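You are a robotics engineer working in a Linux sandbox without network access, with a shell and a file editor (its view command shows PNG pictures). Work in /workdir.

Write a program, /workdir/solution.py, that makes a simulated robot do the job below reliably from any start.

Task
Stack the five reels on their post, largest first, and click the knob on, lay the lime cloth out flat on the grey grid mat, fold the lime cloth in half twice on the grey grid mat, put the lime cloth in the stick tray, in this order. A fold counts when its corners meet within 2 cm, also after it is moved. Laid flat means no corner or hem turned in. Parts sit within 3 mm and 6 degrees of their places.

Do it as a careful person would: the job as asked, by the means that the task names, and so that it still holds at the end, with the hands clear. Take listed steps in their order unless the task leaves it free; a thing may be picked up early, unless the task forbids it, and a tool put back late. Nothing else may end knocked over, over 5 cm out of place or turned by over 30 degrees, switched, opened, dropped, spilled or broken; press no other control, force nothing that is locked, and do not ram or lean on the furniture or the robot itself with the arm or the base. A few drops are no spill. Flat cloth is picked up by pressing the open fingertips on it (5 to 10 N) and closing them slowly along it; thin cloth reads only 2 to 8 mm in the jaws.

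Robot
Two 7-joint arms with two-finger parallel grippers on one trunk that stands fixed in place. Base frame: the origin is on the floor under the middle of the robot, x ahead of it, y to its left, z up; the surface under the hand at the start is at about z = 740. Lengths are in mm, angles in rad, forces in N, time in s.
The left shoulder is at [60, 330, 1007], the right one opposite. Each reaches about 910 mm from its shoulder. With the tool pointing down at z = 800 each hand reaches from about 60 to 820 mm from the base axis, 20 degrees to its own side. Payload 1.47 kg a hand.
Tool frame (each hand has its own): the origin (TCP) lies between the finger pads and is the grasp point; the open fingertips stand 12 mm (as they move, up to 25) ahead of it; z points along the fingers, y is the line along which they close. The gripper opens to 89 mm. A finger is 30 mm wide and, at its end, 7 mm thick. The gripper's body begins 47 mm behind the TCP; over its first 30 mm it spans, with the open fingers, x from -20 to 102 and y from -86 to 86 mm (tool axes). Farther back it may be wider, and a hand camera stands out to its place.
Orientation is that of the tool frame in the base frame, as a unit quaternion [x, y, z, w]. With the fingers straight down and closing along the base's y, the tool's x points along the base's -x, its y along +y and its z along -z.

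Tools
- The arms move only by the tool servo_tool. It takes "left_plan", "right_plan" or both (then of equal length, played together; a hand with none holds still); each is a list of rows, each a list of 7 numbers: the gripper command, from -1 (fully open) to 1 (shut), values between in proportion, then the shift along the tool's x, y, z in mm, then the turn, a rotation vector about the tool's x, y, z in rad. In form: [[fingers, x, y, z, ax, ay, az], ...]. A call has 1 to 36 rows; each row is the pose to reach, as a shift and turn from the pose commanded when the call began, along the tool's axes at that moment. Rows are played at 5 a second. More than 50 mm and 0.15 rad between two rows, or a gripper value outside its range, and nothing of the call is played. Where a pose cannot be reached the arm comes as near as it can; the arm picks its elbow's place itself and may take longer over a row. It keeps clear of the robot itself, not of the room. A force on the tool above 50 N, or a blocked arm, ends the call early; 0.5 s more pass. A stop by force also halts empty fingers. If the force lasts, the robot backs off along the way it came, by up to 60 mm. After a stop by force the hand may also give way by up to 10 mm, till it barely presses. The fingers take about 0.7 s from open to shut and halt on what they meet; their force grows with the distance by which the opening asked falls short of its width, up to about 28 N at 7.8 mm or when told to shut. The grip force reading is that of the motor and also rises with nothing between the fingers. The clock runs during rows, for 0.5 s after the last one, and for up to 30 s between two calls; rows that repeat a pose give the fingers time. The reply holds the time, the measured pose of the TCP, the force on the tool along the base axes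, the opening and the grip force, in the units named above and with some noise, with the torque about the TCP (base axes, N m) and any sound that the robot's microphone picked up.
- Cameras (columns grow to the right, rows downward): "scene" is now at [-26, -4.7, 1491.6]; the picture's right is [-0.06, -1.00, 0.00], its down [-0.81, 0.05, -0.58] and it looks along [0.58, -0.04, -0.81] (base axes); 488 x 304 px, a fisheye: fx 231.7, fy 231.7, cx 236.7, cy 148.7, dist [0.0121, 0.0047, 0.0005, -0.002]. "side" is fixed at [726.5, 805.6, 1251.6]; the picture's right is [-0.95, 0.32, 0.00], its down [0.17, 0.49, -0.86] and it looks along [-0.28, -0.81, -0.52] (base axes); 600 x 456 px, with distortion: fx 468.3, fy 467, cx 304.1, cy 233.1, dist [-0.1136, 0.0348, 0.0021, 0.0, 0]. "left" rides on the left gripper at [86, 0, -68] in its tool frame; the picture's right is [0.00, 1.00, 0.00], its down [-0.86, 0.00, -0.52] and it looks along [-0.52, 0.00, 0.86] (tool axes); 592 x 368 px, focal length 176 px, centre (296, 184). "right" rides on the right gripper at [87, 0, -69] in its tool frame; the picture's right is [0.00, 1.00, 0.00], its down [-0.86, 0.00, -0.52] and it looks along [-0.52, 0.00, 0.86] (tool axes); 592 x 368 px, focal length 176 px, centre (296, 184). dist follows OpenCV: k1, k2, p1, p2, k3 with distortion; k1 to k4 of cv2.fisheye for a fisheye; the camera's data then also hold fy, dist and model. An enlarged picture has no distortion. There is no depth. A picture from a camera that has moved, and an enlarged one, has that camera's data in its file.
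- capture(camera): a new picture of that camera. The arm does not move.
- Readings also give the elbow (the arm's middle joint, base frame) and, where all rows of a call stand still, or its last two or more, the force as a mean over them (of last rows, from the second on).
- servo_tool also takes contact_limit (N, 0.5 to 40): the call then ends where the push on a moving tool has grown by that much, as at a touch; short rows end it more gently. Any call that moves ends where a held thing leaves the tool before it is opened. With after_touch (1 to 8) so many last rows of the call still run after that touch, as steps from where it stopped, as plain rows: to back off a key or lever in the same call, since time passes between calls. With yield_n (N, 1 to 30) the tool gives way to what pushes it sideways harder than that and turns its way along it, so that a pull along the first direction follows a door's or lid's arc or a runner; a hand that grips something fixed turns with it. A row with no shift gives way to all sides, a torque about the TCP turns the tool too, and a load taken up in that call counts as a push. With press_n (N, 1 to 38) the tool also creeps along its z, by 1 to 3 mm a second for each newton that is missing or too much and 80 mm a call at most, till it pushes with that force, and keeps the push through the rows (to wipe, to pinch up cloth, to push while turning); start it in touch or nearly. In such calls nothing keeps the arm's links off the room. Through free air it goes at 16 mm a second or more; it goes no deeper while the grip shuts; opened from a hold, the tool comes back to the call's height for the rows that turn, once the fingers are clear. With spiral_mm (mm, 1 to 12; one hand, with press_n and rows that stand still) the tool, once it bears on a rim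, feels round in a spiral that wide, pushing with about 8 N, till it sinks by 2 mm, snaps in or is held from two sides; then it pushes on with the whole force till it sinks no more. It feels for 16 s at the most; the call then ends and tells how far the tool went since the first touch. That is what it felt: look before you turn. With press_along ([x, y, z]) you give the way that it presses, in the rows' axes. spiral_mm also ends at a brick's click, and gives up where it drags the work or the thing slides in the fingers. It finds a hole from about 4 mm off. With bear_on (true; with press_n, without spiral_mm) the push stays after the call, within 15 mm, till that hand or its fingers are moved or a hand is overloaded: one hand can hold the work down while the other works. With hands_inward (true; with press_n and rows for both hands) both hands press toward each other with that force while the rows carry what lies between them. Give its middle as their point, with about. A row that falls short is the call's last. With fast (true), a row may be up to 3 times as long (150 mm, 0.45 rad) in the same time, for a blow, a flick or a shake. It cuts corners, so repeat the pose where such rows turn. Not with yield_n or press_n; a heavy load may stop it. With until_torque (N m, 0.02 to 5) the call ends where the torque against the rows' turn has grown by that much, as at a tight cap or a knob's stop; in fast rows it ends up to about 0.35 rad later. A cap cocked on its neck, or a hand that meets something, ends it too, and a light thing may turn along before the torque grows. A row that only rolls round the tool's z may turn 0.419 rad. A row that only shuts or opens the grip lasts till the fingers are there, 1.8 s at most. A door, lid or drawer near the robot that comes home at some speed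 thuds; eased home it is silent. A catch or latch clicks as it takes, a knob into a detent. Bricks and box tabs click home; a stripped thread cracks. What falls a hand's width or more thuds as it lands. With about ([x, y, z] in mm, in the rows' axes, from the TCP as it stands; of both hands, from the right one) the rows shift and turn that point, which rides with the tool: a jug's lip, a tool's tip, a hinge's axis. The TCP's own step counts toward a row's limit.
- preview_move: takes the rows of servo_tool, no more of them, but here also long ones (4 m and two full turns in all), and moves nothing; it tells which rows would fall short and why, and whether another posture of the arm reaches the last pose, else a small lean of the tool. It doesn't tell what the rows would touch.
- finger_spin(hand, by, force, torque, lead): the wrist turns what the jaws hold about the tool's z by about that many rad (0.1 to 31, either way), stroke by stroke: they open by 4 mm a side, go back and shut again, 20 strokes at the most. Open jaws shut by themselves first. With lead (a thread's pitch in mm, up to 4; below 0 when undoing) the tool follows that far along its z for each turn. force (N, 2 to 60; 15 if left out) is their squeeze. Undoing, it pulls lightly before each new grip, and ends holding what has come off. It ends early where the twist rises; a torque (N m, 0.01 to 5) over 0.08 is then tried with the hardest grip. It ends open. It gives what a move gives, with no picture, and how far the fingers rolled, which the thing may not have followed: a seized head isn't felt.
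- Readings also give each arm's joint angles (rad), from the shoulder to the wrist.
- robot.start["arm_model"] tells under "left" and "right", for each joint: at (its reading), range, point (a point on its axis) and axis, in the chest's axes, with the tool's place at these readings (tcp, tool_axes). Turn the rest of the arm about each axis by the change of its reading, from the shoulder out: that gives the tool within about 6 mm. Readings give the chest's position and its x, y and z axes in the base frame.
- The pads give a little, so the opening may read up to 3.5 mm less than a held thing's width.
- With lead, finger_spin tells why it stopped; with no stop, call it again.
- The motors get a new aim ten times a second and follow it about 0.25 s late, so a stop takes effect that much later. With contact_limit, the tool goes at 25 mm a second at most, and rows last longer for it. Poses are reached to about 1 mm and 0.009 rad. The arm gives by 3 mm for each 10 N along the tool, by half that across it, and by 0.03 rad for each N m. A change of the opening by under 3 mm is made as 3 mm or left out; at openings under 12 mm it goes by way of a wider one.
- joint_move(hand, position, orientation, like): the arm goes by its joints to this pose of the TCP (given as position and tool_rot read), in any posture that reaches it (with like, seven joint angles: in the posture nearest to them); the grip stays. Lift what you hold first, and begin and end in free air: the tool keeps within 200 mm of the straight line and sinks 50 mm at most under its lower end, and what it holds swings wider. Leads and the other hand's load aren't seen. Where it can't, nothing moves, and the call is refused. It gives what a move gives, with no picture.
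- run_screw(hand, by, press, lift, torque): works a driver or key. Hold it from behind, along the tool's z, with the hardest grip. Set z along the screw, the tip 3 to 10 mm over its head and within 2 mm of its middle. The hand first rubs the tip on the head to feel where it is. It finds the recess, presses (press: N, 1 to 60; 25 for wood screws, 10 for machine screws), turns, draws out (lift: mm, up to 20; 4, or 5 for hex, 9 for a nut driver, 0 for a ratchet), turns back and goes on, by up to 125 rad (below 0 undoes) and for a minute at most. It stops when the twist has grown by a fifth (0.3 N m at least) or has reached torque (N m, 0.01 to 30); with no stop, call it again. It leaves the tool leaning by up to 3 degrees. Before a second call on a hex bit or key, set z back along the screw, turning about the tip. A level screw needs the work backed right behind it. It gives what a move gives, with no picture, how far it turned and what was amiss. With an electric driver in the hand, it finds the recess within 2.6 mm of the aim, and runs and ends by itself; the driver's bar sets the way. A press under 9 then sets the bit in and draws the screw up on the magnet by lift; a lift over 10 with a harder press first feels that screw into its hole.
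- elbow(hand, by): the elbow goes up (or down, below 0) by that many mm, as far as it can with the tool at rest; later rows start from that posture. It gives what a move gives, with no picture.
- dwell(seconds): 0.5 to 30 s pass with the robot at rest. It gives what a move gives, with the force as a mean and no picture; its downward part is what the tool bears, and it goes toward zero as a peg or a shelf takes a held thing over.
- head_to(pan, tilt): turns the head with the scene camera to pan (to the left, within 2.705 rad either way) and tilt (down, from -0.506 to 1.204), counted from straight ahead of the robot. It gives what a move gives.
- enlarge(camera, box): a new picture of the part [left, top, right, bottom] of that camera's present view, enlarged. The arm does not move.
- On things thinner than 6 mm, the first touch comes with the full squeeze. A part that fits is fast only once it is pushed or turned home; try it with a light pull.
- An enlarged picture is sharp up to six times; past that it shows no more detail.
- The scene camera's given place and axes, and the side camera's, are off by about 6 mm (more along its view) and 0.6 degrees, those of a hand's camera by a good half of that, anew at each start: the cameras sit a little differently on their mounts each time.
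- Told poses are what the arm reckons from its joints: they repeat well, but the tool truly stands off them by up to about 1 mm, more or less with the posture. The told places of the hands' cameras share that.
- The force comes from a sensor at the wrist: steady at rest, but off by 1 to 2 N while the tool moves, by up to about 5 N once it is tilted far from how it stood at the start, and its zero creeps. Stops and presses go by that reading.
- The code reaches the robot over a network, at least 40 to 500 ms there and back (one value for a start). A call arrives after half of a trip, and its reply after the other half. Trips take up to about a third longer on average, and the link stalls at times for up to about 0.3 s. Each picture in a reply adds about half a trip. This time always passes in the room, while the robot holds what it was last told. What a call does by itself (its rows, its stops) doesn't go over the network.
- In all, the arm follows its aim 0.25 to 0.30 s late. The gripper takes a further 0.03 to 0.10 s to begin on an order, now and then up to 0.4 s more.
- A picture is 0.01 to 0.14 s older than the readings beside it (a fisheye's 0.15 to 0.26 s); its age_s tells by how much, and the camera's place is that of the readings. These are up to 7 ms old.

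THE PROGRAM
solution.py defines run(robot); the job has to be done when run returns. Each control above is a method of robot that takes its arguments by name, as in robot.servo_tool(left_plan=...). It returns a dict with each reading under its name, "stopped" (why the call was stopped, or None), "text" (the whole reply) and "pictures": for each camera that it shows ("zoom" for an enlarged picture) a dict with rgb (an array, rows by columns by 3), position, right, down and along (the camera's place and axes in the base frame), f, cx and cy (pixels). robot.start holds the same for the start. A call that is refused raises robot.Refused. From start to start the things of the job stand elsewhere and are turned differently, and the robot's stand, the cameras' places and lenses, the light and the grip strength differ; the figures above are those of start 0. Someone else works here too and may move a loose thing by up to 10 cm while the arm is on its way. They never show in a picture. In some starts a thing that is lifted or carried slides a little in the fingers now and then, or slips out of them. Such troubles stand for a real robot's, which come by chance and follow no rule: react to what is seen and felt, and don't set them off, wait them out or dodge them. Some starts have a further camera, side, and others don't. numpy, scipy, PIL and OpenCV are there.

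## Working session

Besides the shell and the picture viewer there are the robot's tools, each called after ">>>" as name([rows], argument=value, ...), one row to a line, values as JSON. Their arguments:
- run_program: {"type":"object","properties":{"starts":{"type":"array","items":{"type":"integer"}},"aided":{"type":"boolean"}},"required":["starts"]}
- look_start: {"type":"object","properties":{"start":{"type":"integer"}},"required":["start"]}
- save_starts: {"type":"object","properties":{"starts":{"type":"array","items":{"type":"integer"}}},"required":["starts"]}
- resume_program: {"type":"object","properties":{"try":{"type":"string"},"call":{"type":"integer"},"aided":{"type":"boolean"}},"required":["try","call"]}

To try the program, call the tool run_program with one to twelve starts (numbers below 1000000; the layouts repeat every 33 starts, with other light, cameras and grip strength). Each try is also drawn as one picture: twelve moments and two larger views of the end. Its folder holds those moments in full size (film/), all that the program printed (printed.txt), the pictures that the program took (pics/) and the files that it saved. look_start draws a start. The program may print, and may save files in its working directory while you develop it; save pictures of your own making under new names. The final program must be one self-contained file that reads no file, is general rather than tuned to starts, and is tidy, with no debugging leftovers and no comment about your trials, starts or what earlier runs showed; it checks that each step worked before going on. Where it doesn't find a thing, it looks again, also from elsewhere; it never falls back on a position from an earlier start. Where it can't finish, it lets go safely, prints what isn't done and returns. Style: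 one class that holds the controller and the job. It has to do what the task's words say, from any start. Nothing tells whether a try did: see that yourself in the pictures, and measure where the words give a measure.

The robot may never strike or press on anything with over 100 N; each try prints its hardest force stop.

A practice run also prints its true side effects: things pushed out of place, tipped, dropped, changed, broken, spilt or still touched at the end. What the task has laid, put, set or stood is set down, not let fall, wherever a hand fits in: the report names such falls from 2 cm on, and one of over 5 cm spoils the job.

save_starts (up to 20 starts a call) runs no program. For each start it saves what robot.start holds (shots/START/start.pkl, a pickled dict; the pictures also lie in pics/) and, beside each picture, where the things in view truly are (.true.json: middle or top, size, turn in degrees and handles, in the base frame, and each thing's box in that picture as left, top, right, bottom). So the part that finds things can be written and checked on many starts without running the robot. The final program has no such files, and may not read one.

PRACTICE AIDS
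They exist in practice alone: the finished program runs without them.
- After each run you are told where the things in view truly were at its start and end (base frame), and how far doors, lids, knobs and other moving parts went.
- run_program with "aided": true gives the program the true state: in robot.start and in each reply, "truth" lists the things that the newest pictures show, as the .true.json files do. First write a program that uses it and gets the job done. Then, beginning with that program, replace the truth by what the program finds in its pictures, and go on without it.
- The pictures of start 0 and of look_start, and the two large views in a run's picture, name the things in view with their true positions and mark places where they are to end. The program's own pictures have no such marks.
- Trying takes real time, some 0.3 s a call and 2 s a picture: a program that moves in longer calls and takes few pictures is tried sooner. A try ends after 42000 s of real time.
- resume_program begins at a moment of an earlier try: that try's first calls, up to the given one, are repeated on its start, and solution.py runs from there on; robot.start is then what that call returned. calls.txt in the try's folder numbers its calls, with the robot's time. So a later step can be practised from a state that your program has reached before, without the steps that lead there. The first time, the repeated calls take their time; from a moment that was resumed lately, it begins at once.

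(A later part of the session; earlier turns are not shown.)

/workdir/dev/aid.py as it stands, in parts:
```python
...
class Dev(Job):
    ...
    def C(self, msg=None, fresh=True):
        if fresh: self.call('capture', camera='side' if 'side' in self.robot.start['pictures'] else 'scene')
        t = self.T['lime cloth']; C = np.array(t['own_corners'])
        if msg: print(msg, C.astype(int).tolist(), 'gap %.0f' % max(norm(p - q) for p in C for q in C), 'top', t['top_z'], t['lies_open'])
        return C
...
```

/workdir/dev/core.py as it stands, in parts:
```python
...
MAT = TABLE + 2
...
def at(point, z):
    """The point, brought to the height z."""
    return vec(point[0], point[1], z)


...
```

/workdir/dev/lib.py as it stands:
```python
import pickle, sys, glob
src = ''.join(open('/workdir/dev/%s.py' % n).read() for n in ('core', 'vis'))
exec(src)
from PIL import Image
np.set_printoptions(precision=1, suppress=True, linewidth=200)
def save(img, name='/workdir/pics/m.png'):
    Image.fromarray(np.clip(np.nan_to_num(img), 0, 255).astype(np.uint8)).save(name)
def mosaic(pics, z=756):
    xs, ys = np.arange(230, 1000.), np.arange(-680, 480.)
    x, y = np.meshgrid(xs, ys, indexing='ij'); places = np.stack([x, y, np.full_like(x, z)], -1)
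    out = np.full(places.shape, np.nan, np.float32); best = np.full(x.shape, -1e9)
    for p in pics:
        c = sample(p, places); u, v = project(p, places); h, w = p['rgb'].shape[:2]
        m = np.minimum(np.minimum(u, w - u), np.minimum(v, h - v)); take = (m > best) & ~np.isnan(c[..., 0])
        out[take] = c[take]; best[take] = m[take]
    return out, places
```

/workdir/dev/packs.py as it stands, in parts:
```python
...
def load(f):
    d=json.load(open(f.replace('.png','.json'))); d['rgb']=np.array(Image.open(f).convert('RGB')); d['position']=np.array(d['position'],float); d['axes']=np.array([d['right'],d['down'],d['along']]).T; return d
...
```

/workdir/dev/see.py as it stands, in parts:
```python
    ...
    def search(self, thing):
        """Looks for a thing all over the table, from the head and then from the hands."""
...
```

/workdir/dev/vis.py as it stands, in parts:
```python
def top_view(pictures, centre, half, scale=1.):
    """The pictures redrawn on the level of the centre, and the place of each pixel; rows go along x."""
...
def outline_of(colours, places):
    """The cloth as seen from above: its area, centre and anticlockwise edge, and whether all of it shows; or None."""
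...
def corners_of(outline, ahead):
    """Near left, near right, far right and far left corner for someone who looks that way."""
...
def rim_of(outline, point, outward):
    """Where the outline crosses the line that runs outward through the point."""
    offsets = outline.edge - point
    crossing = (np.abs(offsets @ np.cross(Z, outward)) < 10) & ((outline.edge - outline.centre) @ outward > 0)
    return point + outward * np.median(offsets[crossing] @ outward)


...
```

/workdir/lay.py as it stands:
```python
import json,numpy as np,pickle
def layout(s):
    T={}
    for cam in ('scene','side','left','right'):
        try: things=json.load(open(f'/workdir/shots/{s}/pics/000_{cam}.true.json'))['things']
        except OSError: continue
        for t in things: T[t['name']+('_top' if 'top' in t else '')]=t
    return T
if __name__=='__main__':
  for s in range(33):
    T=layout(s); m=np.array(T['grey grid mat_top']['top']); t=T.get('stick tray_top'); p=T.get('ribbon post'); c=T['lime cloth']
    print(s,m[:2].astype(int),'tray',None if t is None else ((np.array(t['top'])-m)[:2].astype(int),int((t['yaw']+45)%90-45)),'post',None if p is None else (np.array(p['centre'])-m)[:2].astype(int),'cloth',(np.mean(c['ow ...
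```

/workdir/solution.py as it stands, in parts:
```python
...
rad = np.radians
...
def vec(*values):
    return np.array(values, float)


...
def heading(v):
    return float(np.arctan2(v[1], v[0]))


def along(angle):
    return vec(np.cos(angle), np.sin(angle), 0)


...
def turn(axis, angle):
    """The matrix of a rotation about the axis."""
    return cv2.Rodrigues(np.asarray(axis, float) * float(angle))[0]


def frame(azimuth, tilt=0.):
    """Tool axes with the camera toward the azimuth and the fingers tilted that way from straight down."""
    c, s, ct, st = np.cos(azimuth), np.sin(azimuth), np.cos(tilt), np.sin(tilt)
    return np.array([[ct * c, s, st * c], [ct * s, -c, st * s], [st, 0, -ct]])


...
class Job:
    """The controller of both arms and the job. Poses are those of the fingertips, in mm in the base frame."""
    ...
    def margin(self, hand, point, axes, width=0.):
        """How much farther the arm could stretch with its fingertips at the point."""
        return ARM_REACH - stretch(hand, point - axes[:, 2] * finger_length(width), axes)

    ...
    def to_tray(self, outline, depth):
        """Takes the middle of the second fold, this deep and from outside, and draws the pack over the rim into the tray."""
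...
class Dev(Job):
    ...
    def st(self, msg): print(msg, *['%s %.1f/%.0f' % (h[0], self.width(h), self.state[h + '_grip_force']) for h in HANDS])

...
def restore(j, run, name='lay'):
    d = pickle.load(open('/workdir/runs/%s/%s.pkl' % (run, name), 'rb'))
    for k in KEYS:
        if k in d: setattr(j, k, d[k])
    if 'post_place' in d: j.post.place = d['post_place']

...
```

```bash
cd /workdir && cat dev/see.py; sed -n '/^def top_view/,/^def tips_of/p' dev/vis.py
```

```text
    def calibrate(self, hand):
        """Finds how the hand's camera really sits, from views of the mat's grid as the wrist rolls."""
        self.use(hand)
        self.grip({hand: OPEN})
        spot = self.mat + vec(-140, 140 if hand == 'left' else -140, 0)
        outward, views = heading(spot - SHOULDER[hand]), []
        for height, roll, aside in ((135, -1.4, 0), (135, 0, -60), (135, 0, 60), (135, 1.4, 0), (260, 1.4, -50), (260, -1.4, 50)):
            axes = frame(outward + roll)
            point = self.within_reach(hand, at(spot, MAT + height) + aside * along(outward + np.pi / 2), axes)
            (self.go if views else self.fly)(hand, point, axes)
            views.append((self.look(hand, spot, 150), self.axes(hand)))
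        self.mount[hand] += fit_mount(views, spot, self.mat)

    def view_from_above(self, hand, centre, radius):
        """A picture of the disc round the centre, taken by the hand's camera from over it."""
        self.use(hand)
        outward = heading(centre - SHOULDER[hand])
        self.fly(hand, at(centre, MAT + 1.75 * radius - 105) - 55 * along(outward), frame(outward, rad(15)))
        return self.look(hand, at(centre, MAT), radius)

    def notice(self, pictures, centre, half):
        """Takes down where the pictures show the post and the loose parts; returns the names of those that they show."""
        colours, places = top_view(pictures, at(centre, BASE_TOP - 1), half)

        def distance(point):
            return np.linalg.norm((places - point)[..., :2], axis=2)
        free, seen = np.ones(places.shape[:2], bool), set()
        for thing in (self.post, *self.loose):
            near = free & (thing.place is None or distance(thing.place) < 130)
            if near.any():
                score = thing.likeness(colours)
                for name, place in self.mistaken:
                    near &= (name != thing.name) | (distance(place) > 25)
                self.note('score', thing, score * near, places)
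                if (score * near).max() > .6:
                    thing.place = at(places.reshape(-1, 3)[(score * near).argmax()], TABLE)
                    seen.add(thing.name)
            if thing.name in seen or thing is self.post and thing.place is not None:
                for height in np.linspace(0, thing.height, 4):
                    free &= distance(onto_plane(pictures[0]['position'], thing.place + height * Z, BASE_TOP)) > thing.radius + 5
        return seen

    def survey(self):
        """Pictures of the whole table from the head."""
        self.park(*HANDS)
        self.turn_head(-.15, .9)
        return [self.look('scene', vec(x, y, TABLE), 260) for x in (420, 790) for y in (-520, -130, 260)]

    def search(self, thing):
        """Looks for a thing all over the table, from the head and then from the hands."""
        thing.place = None
        if thing.name in self.notice(self.survey(), *WORKPLACE):
            return
        for y, x in product((-500, -150, 200), (380, 700)):
            picture = self.view_from_above('right' if y < 0 else 'left', vec(x, y, TABLE), 260)
            if thing.name in self.notice([picture], vec(x, y, TABLE), 280):
                return
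        if not self.mistaken:
            raise RuntimeError('the %s is not to be seen' % thing.name)
        self.mistaken.clear()
        self.search(thing)

    def take_stock(self):
        """Finds the things of the job and calibrates the hands' cameras."""
        self.note_hand_cameras()
        pictures, (centre, half) = self.survey(), WORKPLACE
        self.mat = find_mat(*top_view(pictures, at(centre, MAT), half))
        self.tray = find_tray(*top_view(pictures, at(centre, TRAY_RIM), half), 5)[1:]
        self.notice(pictures, centre, half)
        for hand in HANDS:
            self.calibrate(hand)
        self.mat = find_mat(*top_view([self.view_from_above('right', self.mat, 240)], self.mat, 280))
        self.view_tray()
        if self.post.place is None:
            self.search(self.post)

    def view_tray(self):
        """Finds the tray from above or, if it is no longer there, from the head."""
        centre = self.tray[0]
        score, *tray = find_tray(*top_view([self.view_from_above('left', centre, 220)], centre, 260), 3)
        self.note('tray', score, *tray)
        if score < .3:
            score, *tray = find_tray(*top_view(self.survey(), at(WORKPLACE[0], TRAY_RIM), WORKPLACE[1]), 5)
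        if score < .33:
            raise RuntimeError('the tray is not to be seen')
        self.tray = tray

    def view_cloth(self, centre, radius=230):
        """The cloth's outline, seen by the right hand's camera from straight above."""
        self.grip({'right': OPEN})
        for _ in range(4):
            picture = self.view_from_above('right', centre, radius)
            outline = outline_of(*top_view([picture], at(centre, MAT + 1), radius + 40))
            if outline and outline.whole:
                return outline
            outline = outline or outline_of(*top_view(self.survey(), *WORKPLACE))
            if outline:
                centre, radius = outline.centre, max(radius + 30, 230)
        raise RuntimeError('the cloth is not to be seen as a whole')
def top_view(pictures, centre, half, scale=1.):
    """The pictures redrawn on the level of the centre, and the place of each pixel; rows go along x."""
    x, y = np.meshgrid(*(np.arange(-reach, reach, 1 / scale) for reach in np.broadcast_to(half, 2)), indexing='ij')
    places = centre + np.stack([x, y, 0 * x], -1)
    colours, nearest = np.full(places.shape, np.nan, np.float32), np.full(x.shape, np.inf)
    for picture in pictures:
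        seen, (u, v) = sample(picture, places), project(picture, places)
        gains = (colours / (seen + 1))[::3, ::3, 1]
        if np.isfinite(gains).any():
            seen *= np.nanmedian(gains)
        distance = np.hypot(u - picture['rgb'].shape[1] / 2, v - picture['rgb'].shape[0] / 2)
        better = (distance < nearest) & np.isfinite(seen[..., 0])
        colours[better], nearest[better] = seen[better], distance[better]
    return colours, places


def shades(colours):
    """Redness, blueness and brightness as logarithms, to which light and colour cast only add constants."""
    red, green, blue = np.moveaxis(np.log(np.asarray(colours, np.float32) + 8), -1, 0)
    return np.stack([red - green, blue - green, (red + green + blue) / 6], -1)


def likeness(colours, rings):
    """How well a top view matches, round each pixel, concentric rings of (inner radius, outer radius, colour)."""
    reach = int(rings[-1][1]) + 1
    distance = np.hypot(*np.mgrid[-reach:reach + 1, -reach:reach + 1])
    pattern, mask = np.zeros((*distance.shape, 3), np.float32), np.zeros(distance.shape, np.float32)
    for inner, outer, colour in rings:
        ring = (distance >= inner) & (distance < outer)
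        pattern[ring], mask[ring] = shades(colour), 1
    mask /= mask.sum()
    pattern -= np.tensordot(mask, pattern, 2)
    seen = np.nan_to_num(shades(colours) - shades(GREY))
    spread = cv2.filter2D((seen ** 2).sum(2), -1, mask) - (cv2.filter2D(seen, -1, mask) ** 2).sum(2)
    shared = sum(cv2.filter2D(seen[..., k], -1, mask * pattern[..., k]) for k in range(3))
    own = (mask * (pattern ** 2).sum(2)).sum()
    shown = cv2.filter2D(np.float32(np.isfinite(colours[..., 0])), -1, mask, borderType=cv2.BORDER_CONSTANT)
    return shared / np.sqrt(own * np.maximum(spread, own / 6)) * (shown > .9)


def disc(radius):
    return cv2.getStructuringElement(cv2.MORPH_ELLIPSE, (2 * radius + 1,) * 2)


def prominence(colours, inner, outer):
    """How much whiter a disc round each pixel is than anything on a wider circle."""
    white = ndimage.gaussian_filter(np.log(np.nan_to_num(colours).min(2) + 8), 1.5)
    around = [np.roll(white, np.round(outer * way[:2]).astype(int), (0, 1)) for way in circle(1, 12)[1]]
    return cv2.erode(white, disc(inner)) - np.max(around, 0)


def knob_likeness(colours):
    """How surely a small white lump, with or without a hole, stands at each pixel."""
    filled = cv2.morphologyEx(np.nan_to_num(colours), cv2.MORPH_CLOSE, disc(6)) + 0 * colours
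    return np.max([np.minimum(likeness(view, [(0, 10, WHITE), (15, 21, GREY)]), .55 + prominence(view, 5, 20))
                   for view in (colours, filled)], 0)


def reel_likeness(colours, radius, colour):
    """How surely a reel with its hole, white hub, ribbon and white rim lies at each pixel."""
    return likeness(colours, [(0, 5, DARK), (5.5, 11, WHITE), (11, radius - 3, colour), (radius - 3, radius, WHITE)])


def circle(radius, count=48):
    """Points on a circle and their outward normals."""
    normals = np.array([along(angle) for angle in np.arange(count) * 2 * np.pi / count])
    return radius * normals, normals


def square(side, yaw):
    """Points on a square and their outward normals."""
    normals = np.repeat([along(yaw + quarter * np.pi / 2) for quarter in range(4)], 12, 0)
    return side * (normals / 2 + np.tile(np.linspace(-.47, .47, 12), 4)[:, None] * np.cross(Z, normals)), normals


def barrel(yaw):
    """Points on the outline of the knob lying along this heading, and their outward normals."""
    halves, ways = vec(KNOB_HEIGHT / 2, KNOB_RADIUS, 1), circle(1)[1]
    points = ways / np.linalg.norm(ways / halves, 4, 1, keepdims=True)
    return points @ turn(Z, -yaw), np.array([unit(slope) for slope in points ** 3 / halves ** 4]) @ turn(Z, -yaw)


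def edge_scores(signal, shapes, pixel, blur, floor):
    """For each shape, laid round each pixel: how surely the signal rises across it (or, with several channels, changes)."""
    signal = np.atleast_3d(signal)
    slopes = np.nan_to_num([ndimage.gaussian_filter(signal, (blur, blur, 0), order=order) for order in ((1, 0, 0), (0, 1, 0))])
    slopes /= np.sqrt((slopes ** 2).sum((0, 3), keepdims=True)) + floor
    scores = np.zeros((len(shapes), *signal.shape[:2]), np.float32)
    for score, (points, normals) in zip(scores, shapes):
        for point, normal in zip(points, np.float32(normals)):
            slope = normal[0] * slopes[0] + normal[1] * slopes[1]
            slope = slope[..., 0] if signal.shape[2] == 1 else np.linalg.norm(slope, axis=2)
            score += np.roll(slope, -np.round(point[:2] / pixel).astype(int), (0, 1)) / len(points)
    return scores


def find_shape(signal, places, shapes, floor, step=1, reach=np.inf):
    """The best edge score of any of the shapes within reach of the view's middle, with its place and the shape's number."""
    signal = ndimage.convolve(np.atleast_3d(signal), np.ones((step, step, 1)) / step ** 2)[::step, ::step]
    places = places[::step, ::step]
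    scores = edge_scores(signal, shapes, places[1, 0, 0] - places[0, 0, 0], 1.5, floor)
    scores *= np.linalg.norm(places - places.mean((0, 1)), axis=2) < reach
    number, row, column = np.unravel_index(scores.argmax(), scores.shape)
    return scores.max(), places[row, column], number


def post_likeness(colours):
    """How surely the wooden rim of the post's base runs round each pixel."""
    hues = shades(colours)[..., :2]
    hues = hues - np.median(hues[np.abs(hues).max(2) < .25], 0) - shades(WOOD)[:2]
    return .25 + edge_scores(np.minimum(np.linalg.norm(hues, axis=2), .35), [circle(BASE_RADIUS, 32)], 1, 2.5, .02)[0]


def find_circle(picture, centre, radius, reach, weights=None, sizes=(1,)):
    """The score and centre of the level circle within reach of the centre at which the weighted colours rise outward.

    Without weights any change of colour counts. A circle that looks larger or smaller is nearer or farther."""
    colours, places = top_view([picture], centre, radius * max(sizes) + reach, 4)
    signal = np.log(colours + 8) if weights is None else np.log(colours + 8) @ unit(weights)
    shapes = [circle(radius * size) for size in sizes]
    score, place, number = find_shape(signal, places, shapes, .06, reach=reach)
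    return score, picture['position'] + (place - picture['position']) / sizes[number]


def find_knob(picture, centre):
    """The score and place of the knob near the centre, and its axis: Z if upright, -Z if its hole shows, else level."""
    colours, places = top_view([picture], centre, KNOB_RADIUS + 12, 4)
    yaws = rad(np.arange(0, 180, 6))
    (score, place, _), (lying, middle, number) = (find_shape(np.log(colours + 8), places, shapes, .06, reach=9)
                                                  for shapes in ([circle(KNOB_RADIUS)], [barrel(yaw) for yaw in yaws]))
    if lying > score + .05:
        return lying, middle, along(yaws[number])
    distance, brightness = np.linalg.norm(places - place, axis=2), colours.mean(2)
    hole = np.percentile(brightness[distance < 4], 30) < .8 * np.percentile(brightness[np.abs(distance - 7.5) < 1], 20)
    return score, place, -Z if hole else Z


def find_rod(picture, tip):
    """The score and place of the rod's round end near the tip; its shaft is seen running toward the camera."""
    away = unit(at(tip - picture['position'], 0))
    points, normals = circle(ROD_RADIUS)
    far, side = normals @ away > 0, np.cross(Z, away)
    flanks = [(ROD_RADIUS * normal - run * away, normal) for normal in (side, -side) for run in range(1, 8)]
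    shape = [np.vstack([end[far], flank]) for end, flank in zip((points, normals), zip(*flanks))]
    colours, places = top_view([picture], tip, 20, 4)
    return find_shape(np.log(colours + 8), places, [shape], .06, reach=10)[:2]


def coolness(colours):
    """How much bluer than red the colours are: high on the mat, low on wood."""
    return np.log(colours[..., 2] + 8) - np.log(colours[..., 0] + 8)


def find_mat(colours, places):
    """The centre of the square that holds the most bluish grey and nothing else but the cloth."""
    grey = np.abs(shades(colours)[..., :2]).max(2) < .35
    bluer = coolness(colours) - np.percentile(coolness(colours)[grey], 30)
    vote = np.where(grey, np.interp(bluer, [0, .18, .36, .5], [-1, 1, 1, -1]), -1)
    score = ndimage.uniform_filter(np.where(lime(colours), .3, vote), int(MAT_SIDE), mode='constant', cval=-1)
    return places.reshape(-1, 3)[score.argmax()]


def find_tray(colours, places, step):
    """The score, centre and yaw of the wooden square."""
    signal = np.where(lime(colours), np.nan, coolness(colours))
    signal = np.maximum(signal, min(-.45, np.nanmedian(signal) - .3))
    yaws = rad(np.arange(-45, 45, 2))
    score, place, number = find_shape(signal, places, [square(TRAY_SIDE, yaw) for yaw in yaws], .04, step)
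    return score, place, yaws[number]


def relief(colours):
    """Fine detail of a picture as bytes, whatever the light."""
    grey = np.log(np.nan_to_num(colours.mean(2)) + 8)
    return np.clip(128 + 500 * (ndimage.gaussian_filter(grey, 1) - ndimage.gaussian_filter(grey, 5)), 0, 255).astype(np.uint8)


def match_views(first, second, on_mat):
    """Pixels that show the same spots of the mat in two top views: colours give the shift, the grid the detail."""
    clear = on_mat & ndimage.binary_erosion(np.logical_and(*(view.max(2) > .5 * np.nanmedian(view) for view in (first, second))),
                                            iterations=24)
    inner, (cool_first, cool_second) = np.s_[45:-45, 45:-45], (np.nan_to_num(coolness(view)) for view in (first, second))
    misfit = cv2.matchTemplate(cool_second, cool_first[inner], cv2.TM_SQDIFF, mask=np.uint8(clear[inner]))
    starts = cv2.goodFeaturesToTrack(relief(first), 150, .15, 12, mask=np.uint8(clear))
    if starts is None:
        return np.zeros((2, 0, 2))
    guess = starts + np.float32(cv2.minMaxLoc(misfit)[2]) - 45
    ends, found, _ = cv2.calcOpticalFlowPyrLK(relief(first), relief(second), starts, guess.copy(), winSize=(25, 25), maxLevel=1,
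                                              flags=cv2.OPTFLOW_USE_INITIAL_FLOW)
    good = (found[:, 0] > 0) & (np.abs(ends - guess).max((1, 2)) < 10)
    return starts[good, 0], ends[good, 0]


def fit_mount(views, spot, mat):
    """The shift and turn of a hand's camera, in the tool frame, with which its (picture, tool axes) views agree on the mat."""
    tops = [top_view([picture], spot, 150, 1.5) for picture, _ in views]
    places, matches = tops[0][1], []
    for pair in combinations(range(len(views)), 2):
        pixels = match_views(*(tops[k][0] for k in pair), np.abs(places - mat).max(2) < MAT_SIDE / 2 + 15)
        matches.append([(views[k][0]['position'], views[k][1], places[0, 0] + seen @ np.array([Y, X]) / 1.5)
                        for k, seen in zip(pair, pixels)])

    def misfit(mount, scale):
        def place(position, tool, points):
            origin = position + tool @ mount[:3]
            return onto_plane(origin, origin + (points - position) @ turn(tool @ mount[3:], 1).T, MAT)
        gaps = np.concatenate([(place(*a) - place(*b))[:, :2] for a, b in matches])
        gaps /= np.sqrt(1 + (gaps ** 2).sum(1, keepdims=True) / scale ** 2)
        return np.r_[mount / np.repeat([6, .01], 3), gaps.ravel()]

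    mount = np.zeros(6)
    for scale in (10, 2, .6):
        mount = least_squares(misfit, mount, x_scale=np.repeat([1, .003], 3), args=(scale,)).x
    return mount


def lime(colours):
    """The pixels of the cloth: those near its own hue in this light, and the paler ones along their edge."""
    colours = ndimage.gaussian_filter(np.nan_to_num(colours), (.7, .7, 0))
    red, green, blue = np.moveaxis(colours, -1, 0)
    greenish, hues = np.minimum(.6 * green - blue, 1.02 * green - red) > .4, shades(colours)[..., :2]
    sure = greenish & (hues @ [1, .4] < -.35)
    if sure.any():
        sure = greenish & (hues < np.median(hues[sure], 0) + [.1, .35]).all(2)
    return ndimage.binary_dilation(ndimage.binary_opening(sure, iterations=2), iterations=4) & greenish


def meet(first, second):
    """Where the straight lines through two sets of points cross."""
    ways = [np.linalg.svd(points - points.mean(0), full_matrices=False)[2][0] for points in (first, second)]
    shares = np.linalg.lstsq(np.array([ways[0], -ways[1]]).T, second.mean(0) - first.mean(0), rcond=None)[0]
    return first.mean(0) + shares[0] * ways[0]


def outline_of(colours, places):
    """The cloth as seen from above: its area, centre and anticlockwise edge, and whether all of it shows; or None."""
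    labels, count = ndimage.label(lime(colours), np.ones((3, 3)))
    if not count:
        return None
    body = ndimage.binary_fill_holes(labels == 1 + np.argmax(np.bincount(labels.ravel())[1:]))
    shown = ndimage.binary_erosion(np.isfinite(colours[..., 0]), iterations=3)
    contour = max(cv2.findContours(np.uint8(body), cv2.RETR_EXTERNAL, cv2.CHAIN_APPROX_NONE)[0], key=len)[:, 0]
    edge = ndimage.gaussian_filter1d(places[contour[:, 1], contour[:, 0]], 1.5, axis=0, mode='wrap')
    if np.cross(edge, np.roll(edge, -1, 0))[:, 2].sum() < 0:
        edge = edge[::-1]
    run = np.r_[0, np.cumsum(np.linalg.norm(np.roll(edge, -1, 0) - edge, axis=1))]
    edge = np.array([np.interp(np.arange(run[-1]), run[:-1], axis, period=run[-1]) for axis in edge.T]).T
    return SimpleNamespace(area=body.sum(), centre=places[body].mean(0), edge=edge, whole=shown[body].all())


def yaw_of(outline):
    """The turn, within 45 degrees, of the smallest rectangle round an outline."""
    return wrap(4 * rad(cv2.minAreaRect(np.float32(outline.edge[:, :2]))[2])) / 4


def corners_of(outline, ahead):
    """Near left, near right, far right and far left corner for someone who looks that way."""
    left, corners = np.cross(Z, ahead), []
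    for outward in (left - ahead, -left - ahead, ahead - left, ahead + left):
        index = np.argmax(outline.edge @ outward)
        place = meet(*(outline.edge.take(index + way * np.arange(8, 34), 0, mode='wrap') for way in (-1, 1)))
        corners.append(at(place if norm(place - outline.edge[index]) < 9 else outline.edge[index], MAT))
    return np.array(corners)


def rim_of(outline, point, outward):
    """Where the outline crosses the line that runs outward through the point."""
    offsets = outline.edge - point
    crossing = (np.abs(offsets @ np.cross(Z, outward)) < 10) & ((outline.edge - outline.centre) @ outward > 0)
    return point + outward * np.median(offsets[crossing] @ outward)


def fills_square(outline, side, slack):
    """Whether the outline is a square with this side, to within the slack."""
    corners = corners_of(outline, along(yaw_of(outline)))
    sides = np.linalg.norm(corners - np.roll(corners, 1, 0), axis=1)
    return np.abs(sides - side).max() < slack and abs(np.sqrt(outline.area) - side) < .75 * slack


def bluntness(outline):
    """How far the outline stays short of the point where the hems would meet, at its bluntest corner."""
    indices = [np.linalg.norm((outline.edge - tip)[:, :2], axis=1).argmin() for tip in tips_of(outline)[0]]
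    points = [meet(*(outline.edge.take(index + way * np.arange(40, 90), 0, mode='wrap') for way in (-1, 1))) for index in indices]
    return max(norm(point - outline.centre) - (outline.edge - outline.centre).dot(unit(point - outline.centre)).max() for point in points)


def tips_of(outline):
```

```bash
cd /workdir && cat > /tmp/b.py <<'E'
import sys,re,ast; sys.path.insert(0,'/workdir/dev')
from lib import *
for d in sorted(glob.glob('/workdir/runs/097_start*')+glob.glob('/workdir/runs/085_start*')):
    txt=open(d+'/printed.txt').read()
    m=re.search(r'^pack.*gap \d+ (.*)',txt,re.M)
    if not m: continue
    off=np.array(ast.literal_eval(m.group(1))); F1=np.array(ast.literal_eval(re.findall(r'F1 (.*)',txt)[-1]))
    sh=pickle.load(open(d+'/shots.pkl','rb'))
    idx=[i for i,s in enumerate(sh) if s['tag']==260 and s['cam']=='left' and i+1<len(sh) and sh[i+1]['tag']==260 and sh[i+1]['cam']=='right']
    i=idx[-1]; s=sh[i-1]; C=np.array(s['T']['lime cloth']['own_corners']); mat=np.array(s['T']['grey grid mat_top']['top'])
    o=outline_of(*top_view([s['pic']],at(s['at'],MAT+1),270)); c=corners_of(o,X)
    l=rim_of(o,(c[0]+c[3])/2,Y); r=rim_of(o,(c[1]+c[2])/2,-Y)
    ys=np.sort(C[:,1]); tl,tr=ys[2:].mean(),ys[:2].mean()
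    try: me=pickle.load(open(d+'/lay.pkl','rb'))['mat']-mat
    except Exception: me=np.zeros(3)*np.nan
    k=np.argmax(C[:,1]-C[:,0])
    print(d[-3:],'over',off[:2,1],'F1r',F1[2:,1],'bias L %.1f R %.1f'%(l[1]-tl,r[1]-tr),'centre %.1f'%(C[:,1].mean()-mat[1]),'mat err',me[:2],'own nearleft',k)
E
python3 /tmp/b.py
```

```text
113 over [-7 -6] F1r [-137 -139] bias L -4.4 R -2.4 centre 13.2 mat err [1. 0.] own nearleft 0
114 over [-12 -10] F1r [-157 -160] bias L -6.4 R -4.9 centre 21.2 mat err [ 2. -1.] own nearleft 0
115 over [-10  -7] F1r [-118 -121] bias L -5.8 R -5.0 centre 22.0 mat err [2. 0.] own nearleft 0
116 over [-11  -9] F1r [-117 -120] bias L -7.8 R -5.3 centre 25.2 mat err [ 0. -1.] own nearleft 0
117 over [-17 -17] F1r [-114 -118] bias L -4.6 R -5.1 centre 21.5 mat err [-1.  1.] own nearleft 0
119 over [-6 -8] F1r [-119 -123] bias L -0.5 R -6.5 centre 17.0 mat err [ 3. -2.] own nearleft 0
120 over [-4 -1] F1r [-118 -121] bias L -4.3 R -3.8 centre 20.8 mat err [0. 2.] own nearleft 0
121 over [-14 -11] F1r [-118 -120] bias L -5.3 R -4.8 centre 21.8 mat err [2. 0.] own nearleft 0
122 over [0 3] F1r [-121 -124] bias L -2.8 R -1.2 centre 20.5 mat err [1. 3.] own nearleft 0
123 over [-9 -4] F1r [-117 -120] bias L -4.9 R -4.4 centre 20.8 mat err [0. 0.] own nearleft 0
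124 over [-9 -6] F1r [-118 -121] bias L -4.6 R -5.2 centre 22.8 mat err [2. 1.] own nearleft 0
162 over [-4  0] F1r [-119 -122] bias L -3.9 R -3.7 centre 22.0 mat err [1. 2.] own nearleft 0
163 over [-1  1] F1r [-119 -121] bias L -4.1 R -3.1 centre 20.5 mat err [0. 1.] own nearleft 0
164 over [-8 -6] F1r [-119 -121] bias L -4.9 R -4.3 centre 22.5 mat err [2. 1.] own nearleft 0
165 over [-7 -2] F1r [-119 -122] bias L -5.5 R -4.2 centre 23.2 mat err [2. 2.] own nearleft 0
166 over [-14 -11] F1r [-116 -119] bias L -5.0 R -5.0 centre 20.5 mat err [ 0. -1.] own nearleft 0
168 over [-14  -9] F1r [-118 -121] bias L -6.5 R -6.6 centre 22.5 mat err [ 1. -1.] own nearleft 0
169 over [-14 -11] F1r [-116 -119] bias L -6.5 R -6.0 centre 22.2 mat err [ 4. -1.] own nearleft 0
183 over [-14 -13] F1r [-114 -117] bias L -6.9 R -5.4 centre 21.8 mat err [ 1. -1.] own nearleft 0
187 over [-19 -17] F1r [-113 -116] bias L -7.3 R -6.7 centre 21.2 mat err [ 2. -1.] own nearleft 0
193 over [-11  -9] F1r [-118 -120] bias L -4.8 R -4.3 centre 21.8 mat err [2. 0.] own nearleft 0
```

```bash
cd /workdir && cat > /tmp/b.py <<'E'
import sys,re,ast; sys.path.insert(0,'/workdir/dev')
from lib import *
rows=[]; tiles=[]
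for d in sorted(glob.glob('/workdir/runs/097_start*')+glob.glob('/workdir/runs/085_start*')):
    txt=open(d+'/printed.txt').read()
    m=re.search(r'^pack.*gap \d+ (.*)',txt,re.M)
    if not m: continue
    off=np.array(ast.literal_eval(m.group(1))); F1=np.array(ast.literal_eval(re.findall(r'F1 (.*)',txt)[-1]))
    sh=pickle.load(open(d+'/shots.pkl','rb'))
    idx=[i for i,s in enumerate(sh) if s['tag']==260 and s['cam']=='left' and i+1<len(sh) and sh[i+1]['tag']==260 and sh[i+1]['cam']=='right']
    i=idx[-1]; s=sh[i-1]; C=np.array(s['T']['lime cloth']['own_corners']); mat=np.array(s['T']['grey grid mat_top']['top'])
    o=outline_of(*top_view([s['pic']],at(s['at'],MAT+1),270)); c=corners_of(o,X)
    l=rim_of(o,(c[0]+c[3])/2,Y); r=rim_of(o,(c[1]+c[2])/2,-Y)
    ys=np.sort(C[:,1]); tl,tr=ys[2:].mean(),ys[:2].mean()
    near=[]
    for k,(p,w) in enumerate(((l,Y),(r,-Y))):
        col,pl=top_view([sh[i+k]['pic']],at(p,MAT+1),45,2)
        oo=outline_of(col,pl); near.append(rim_of(oo,p,w)); tiles.append(np.nan_to_num(col[::-1,::-1]))
    rows.append([off[:2,1].mean(),l[1]-tl,r[1]-tr,near[0][1]-tl,near[1][1]-tr,near[0][1]-l[1],near[1][1]-r[1]])
    print(d[-3:],np.array(rows[-1]),sh[i]['pic']['position'][2].round())
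R=np.array(rows); print(R.mean(0),R.std(0)); x=R[:,5:7].mean(1); print(np.polyfit(x,R[:,0],1),np.corrcoef(x,R[:,0])[0,1])
save(np.vstack([np.hstack(tiles[i:i+6]) for i in range(0,24,6)]))
E
python3 /tmp/b.py
```

```text
113 [-6.5 -4.4 -2.4 -3.9 -2.9  0.5 -0.5] 883.0
114 [-11.   -6.4  -4.9  -5.4  -6.9   1.   -2. ] 889.0
115 [-8.5 -5.8 -5.  -4.8 -7.4  1.  -2.4] 878.0
116 [-10.   -7.8  -5.3  -7.2  -6.3   0.6  -1. ] 870.0
117 [-17.   -4.6  -5.1  -4.1  -6.4   0.5  -1.3] 853.0
119 [-7.  -0.5 -6.5  1.  -6.7  1.5 -0.2] 878.0
120 [-2.5 -4.3 -3.8 -4.8 -4.3 -0.5 -0.5] 887.0
121 [-12.5  -5.3  -4.8  -4.8  -6.    0.5  -1.2] 851.0
122 [ 1.5 -2.8 -1.2 -4.3 -3.2 -1.5 -2. ] 883.0
123 [-6.5 -4.9 -4.4 -4.1 -6.4  0.8 -2. ] 881.0
124 [-7.5 -4.6 -5.2 -5.2 -6.2 -0.7 -1. ] 881.0
162 [-2.  -3.9 -3.7 -4.4 -4.7 -0.5 -1. ] 881.0
163 [ 0.  -4.1 -3.1 -5.6 -6.1 -1.5 -3. ] 875.0
164 [-7.  -4.9 -4.3 -3.9 -4.3  1.   0. ] 880.0
165 [-4.5 -5.5 -4.2 -5.5 -5.7  0.  -1.6] 882.0
166 [-12.5  -5.   -5.   -4.   -6.    1.   -1. ] 883.0
168 [-11.5  -6.5  -6.6  -5.2  -7.4   1.3  -0.8] 878.0
169 [-12.5  -6.5  -6.   -4.9  -7.    1.7  -1. ] 882.0
183 [-13.5  -6.9  -5.4  -4.9  -6.4   2.   -1. ] 853.0
187 [-18.   -7.3  -6.7  -5.7  -8.2   1.6  -1.5] 854.0
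193 [-10.   -4.8  -4.3  -4.3  -4.9   0.5  -0.6] 883.0
[-8.5 -5.1 -4.7 -4.6 -5.9  0.5 -1.2] [5.  1.6 1.3 1.5 1.3 1.  0.7]
[ -4.6 -10.1] -0.6315683762989032
```

View /workdir/pics/m.png

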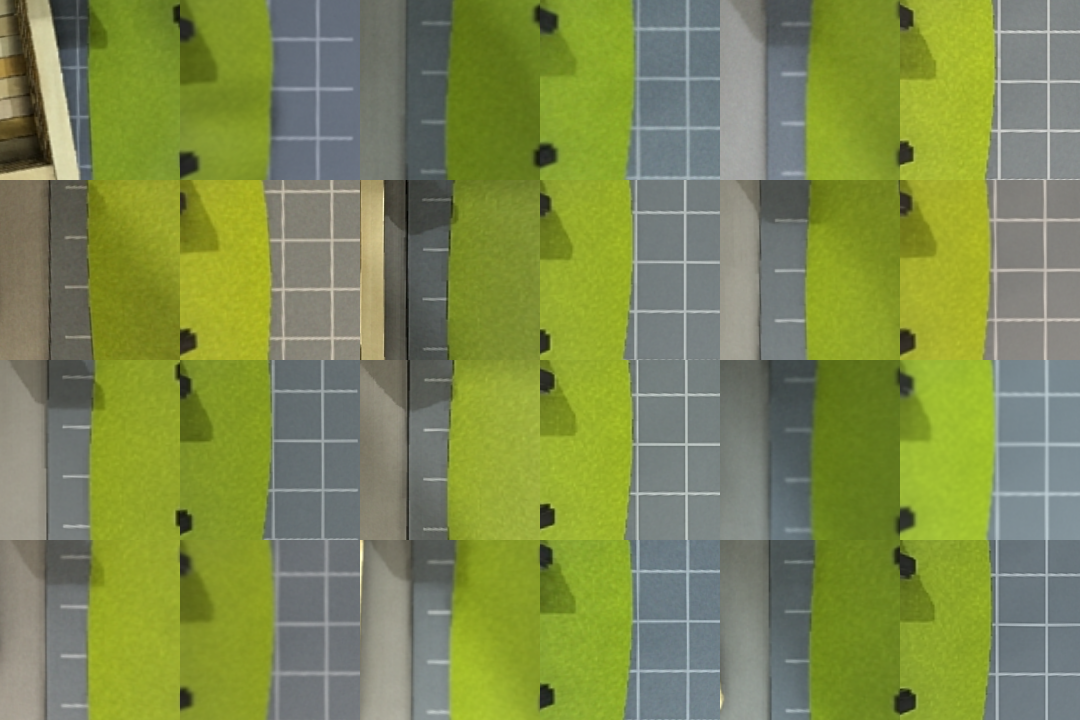

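```bash
cd /workdir && cat >> /tmp/b.py <<'E'
pitch=np.array([ {'117':1,'121':1,'183':1,'187':1}.get(n,0) for n in '113 114 115 116 117 119 120 121 122 123 124 162 163 164 165 166 168 169 183 187 193'.split()])
aim=np.array([0]*11+[.5]*7+[6.1,6.1,.5])
y=R[:,0]-aim
for name,A in (('L',[R[:,5]]),('L,R',[R[:,5],R[:,6]]),('L,p',[R[:,5],pitch]),('L,R,p',[R[:,5],R[:,6],pitch]),('p',[pitch]),('sum,p',[R[:,5]+R[:,6],pitch])):
    A=np.array([np.ones(len(R)),*A]).T; k=np.linalg.lstsq(A,y,rcond=None)[0]; print(name,k,(y-A@k).std().round(2))
E
python3 /tmp/b.py | tail -6
```

```text
L [-6.8 -4.9] 3.86
L,R [-5.3 -5.2  1.1] 3.78
L,p [-5.8 -3.8 -8.2] 2.38
L,R,p [-5.3 -3.9  0.4 -8. ] 2.37
p [ -7.2 -11.1] 4.18
sum,p [-8.9 -2.1 -9.6] 3.04
```

```bash
cd /workdir && grep -h SHORT runs/097_start*/printed.txt | cut -c1-200; cat > /tmp/t.py <<'E'
import sys; sys.path.insert(0,'/workdir'); sys.path.insert(0,'/workdir/dev')
import pickle, numpy as np, solution as S
from solution import *
from lay import layout
class R: pass
r=R(); r.start=pickle.load(open('/workdir/shots/0/start.pkl','rb')); j=S.Job(r)
for s in range(33):
    T=layout(s); mat=vec(*T['grey grid mat_top']['top']); t=T['stick tray_top']; tray=vec(*t['top']); yaw=rad((t['yaw']+45)%90-45)
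    entry=along(yaw+np.pi/2); out=[]
    for off in (20,0):
        row=[]
        for run,h,deg in ((-150,40,35),(-60,40,35),(0,30,35),(58,14,30)):
            p=at(tray+off*along(yaw)+run*entry,MAT+h)
            opts=[(pp,j.margin('left',p,turn(np.cross(Z,entry),rad(deg))@frame(heading(entry)-np.pi/2,rad(pp)))) for pp in range(0,52,3)]
            pp,m=next((o for o in opts if o[1]>10),opts[-1]); row.append((pp,int(m)))
        out.append(row)
    if out[0][-1][0]>0: print(s,mat[:2].round(),tray[:2].round(),int(np.degrees(yaw)),out[0],out[1][-1])
E
python3 /tmp/t.py
```

```text
  SHORT servo_tool left hand out of reach, approached as far as the arm can: row 22 (row 22: the arm is stretched; shor
  SHORT servo_tool left hand out of reach, approached as far as the arm can: row 24 (row 24: the arm is stretched; shor
  SHORT servo_tool left hand out of reach, approached as far as the arm can: row 22 (row 22: the arm is stretched; shor
9 [ 685. -105.] [765. 238.] -5 [(6, 10), (9, 22), (9, 14), (12, 20)] (6, 12)
16 [ 685. -105.] [766. 254.] 1 [(6, 11), (6, 17), (6, 14), (9, 23)] (3, 15)
19 [ 635. -205.] [733. 136.] -4 [(6, 20), (3, 20), (3, 22), (3, 21)] (0, 27)
21 [635. -55.] [736. 294.] -1 [(0, 17), (0, 13), (3, 18), (3, 10)] (0, 15)
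22 [ 685. -255.] [773.  78.] -5 [(21, 18), (15, 19), (12, 14), (12, 15)] (9, 22)
25 [ 685. -105.] [731. 225.] -3 [(0, 15), (0, 17), (0, 12), (3, 21)] (0, 26)
31 [ 685. -205.] [775. 133.] 4 [(15, 10), (9, 16), (6, 15), (6, 19)] (0, 12)
32 [ 635. -255.] [742.  65.] 0 [(15, 19), (6, 16), (3, 16), (3, 21)] (0, 27)
```

```bash
cd /workdir && cat > /tmp/t.py <<'E'
import sys; sys.path.insert(0,'/workdir'); sys.path.insert(0,'/workdir/dev')
import pickle, numpy as np, solution as S, glob
from solution import *
class R: pass
for d in sorted(glob.glob('/workdir/runs/097_start*')):
    r=R(); r.start=pickle.load(open('/workdir/shots/0/start.pkl','rb')); j=S.Job(r); S.restore(j,d.split('/')[-1])
    s=[s for s in pickle.load(open(d+'/shots.pkl','rb')) if s['tag']==150 and s['cam']=='right'][-1]
    o=outline_of(*top_view([s['pic']],at(s['at'],MAT+1),190))
    out=[]; st={}
    j.use=j.fly=j.grip=j.let_go=lambda *a,**k:None
    def go(h,p,a,*k): st['p']=p; out.append(('grip',int(j.margin(h,p,a,44)),int(np.degrees(np.arcsin(a[2,0])))))
    j.go=go; j.play=lambda *a,**k:None; j.tip=lambda h:st['p']; j.width=lambda h:5
    def move(r,*a):
        for p,a in r['left']: out.append((p[:2].astype(int).tolist(),int(j.margin('left',p,a)),int(np.degrees(np.arcsin(a[2,0])))))
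    j.move=move; j.to_tray(o,22); print(d[-3:],out)
E
python3 /tmp/t.py
```

```text
162 [('grip', 76, 0), ([630, -119], 62, 0), ([651, -99], 10, 5), ([722, 7], 21, 12), ([718, 42], 59, 0), ([707, 131], 83, 0), ([699, 191], 92, 0), ([695, 226], 94, 0), ([692, 249], 95, 0)]
163 [('grip', 67, 0), ([613, -172], 50, 0), ([645, -163], 20, 23), ([811, -50], -57, 30), ([807, -15], 18, 14), ([800, 73], 17, 7), ([794, 133], 17, 4), ([791, 168], 20, 5), ([789, 191], 22, 5)]
164 [('grip', 74, 0), ([566, -218], 57, 0), ([600, -211], 13, 20), ([756, -119], -37, 30), ([757, -84], 12, 9), ([758, 5], 17, 4), ([759, 65], 15, 2), ([760, 100], 18, 2), ([761, 123], 20, 2)]
165 [('grip', 70, 0), ([679, -16], 60, 0), ([700, 2], 12, 7), ([772, 107], 14, 18), ([768, 142], 17, 0), ([761, 231], 24, 0), ([755, 291], 21, 0), ([752, 326], 20, 0), ([750, 349], 17, 0)]
166 [('grip', 68, 0), ([632, -122], 55, 0), ([651, -102], 10, 5), ([710, -10], 16, 10), ([711, 24], 42, 0), ([712, 114], 55, 0), ([713, 174], 57, 0), ([714, 209], 56, 0), ([715, 232], 55, 0)]
168 [('grip', 63, 0), ([678, -25], 54, 0), ([679, 0], 61, 0), ([680, 94], 82, 0), ([681, 129], 88, 0), ([682, 219], 86, 0), ([683, 279], 78, 0), ([684, 314], 75, 0), ([685, 337], 69, 0)]
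169 [('grip', 69, 0), ([635, -122], 55, 0), ([660, -105], 12, 10), ([741, -8], 20, 20), ([740, 26], 19, 0), ([739, 116], 35, 0), ([737, 176], 38, 0), ([737, 211], 38, 0), ([736, 234], 38, 0)]
183 [('grip', 15, 2), ([640, -223], 10, 5), ([666, -207], 17, 25), ([758, -113], 2, 30), ([757, -78], 17, 9), ([756, 11], 13, 2), ([754, 71], 13, 0), ([754, 106], 16, 0), ([753, 129], 18, 0)]
187 [('grip', 20, 0), ([620, -224], 15, 2), ([649, -212], 15, 25), ([775, -107], -26, 30), ([778, -72], 10, 14), ([786, 17], 20, 12), ([791, 77], 15, 9), ([794, 112], 16, 10), ([796, 135], 16, 10)]
193 [('grip', 74, 0), ([566, -221], 55, 0), ([593, -206], 21, 12), ([700, -97], 19, 20), ([696, -62], 43, 0), ([689, 26], 79, 0), ([683, 86], 96, 0), ([680, 121], 100, 0), ([678, 144], 104, 0)]
```

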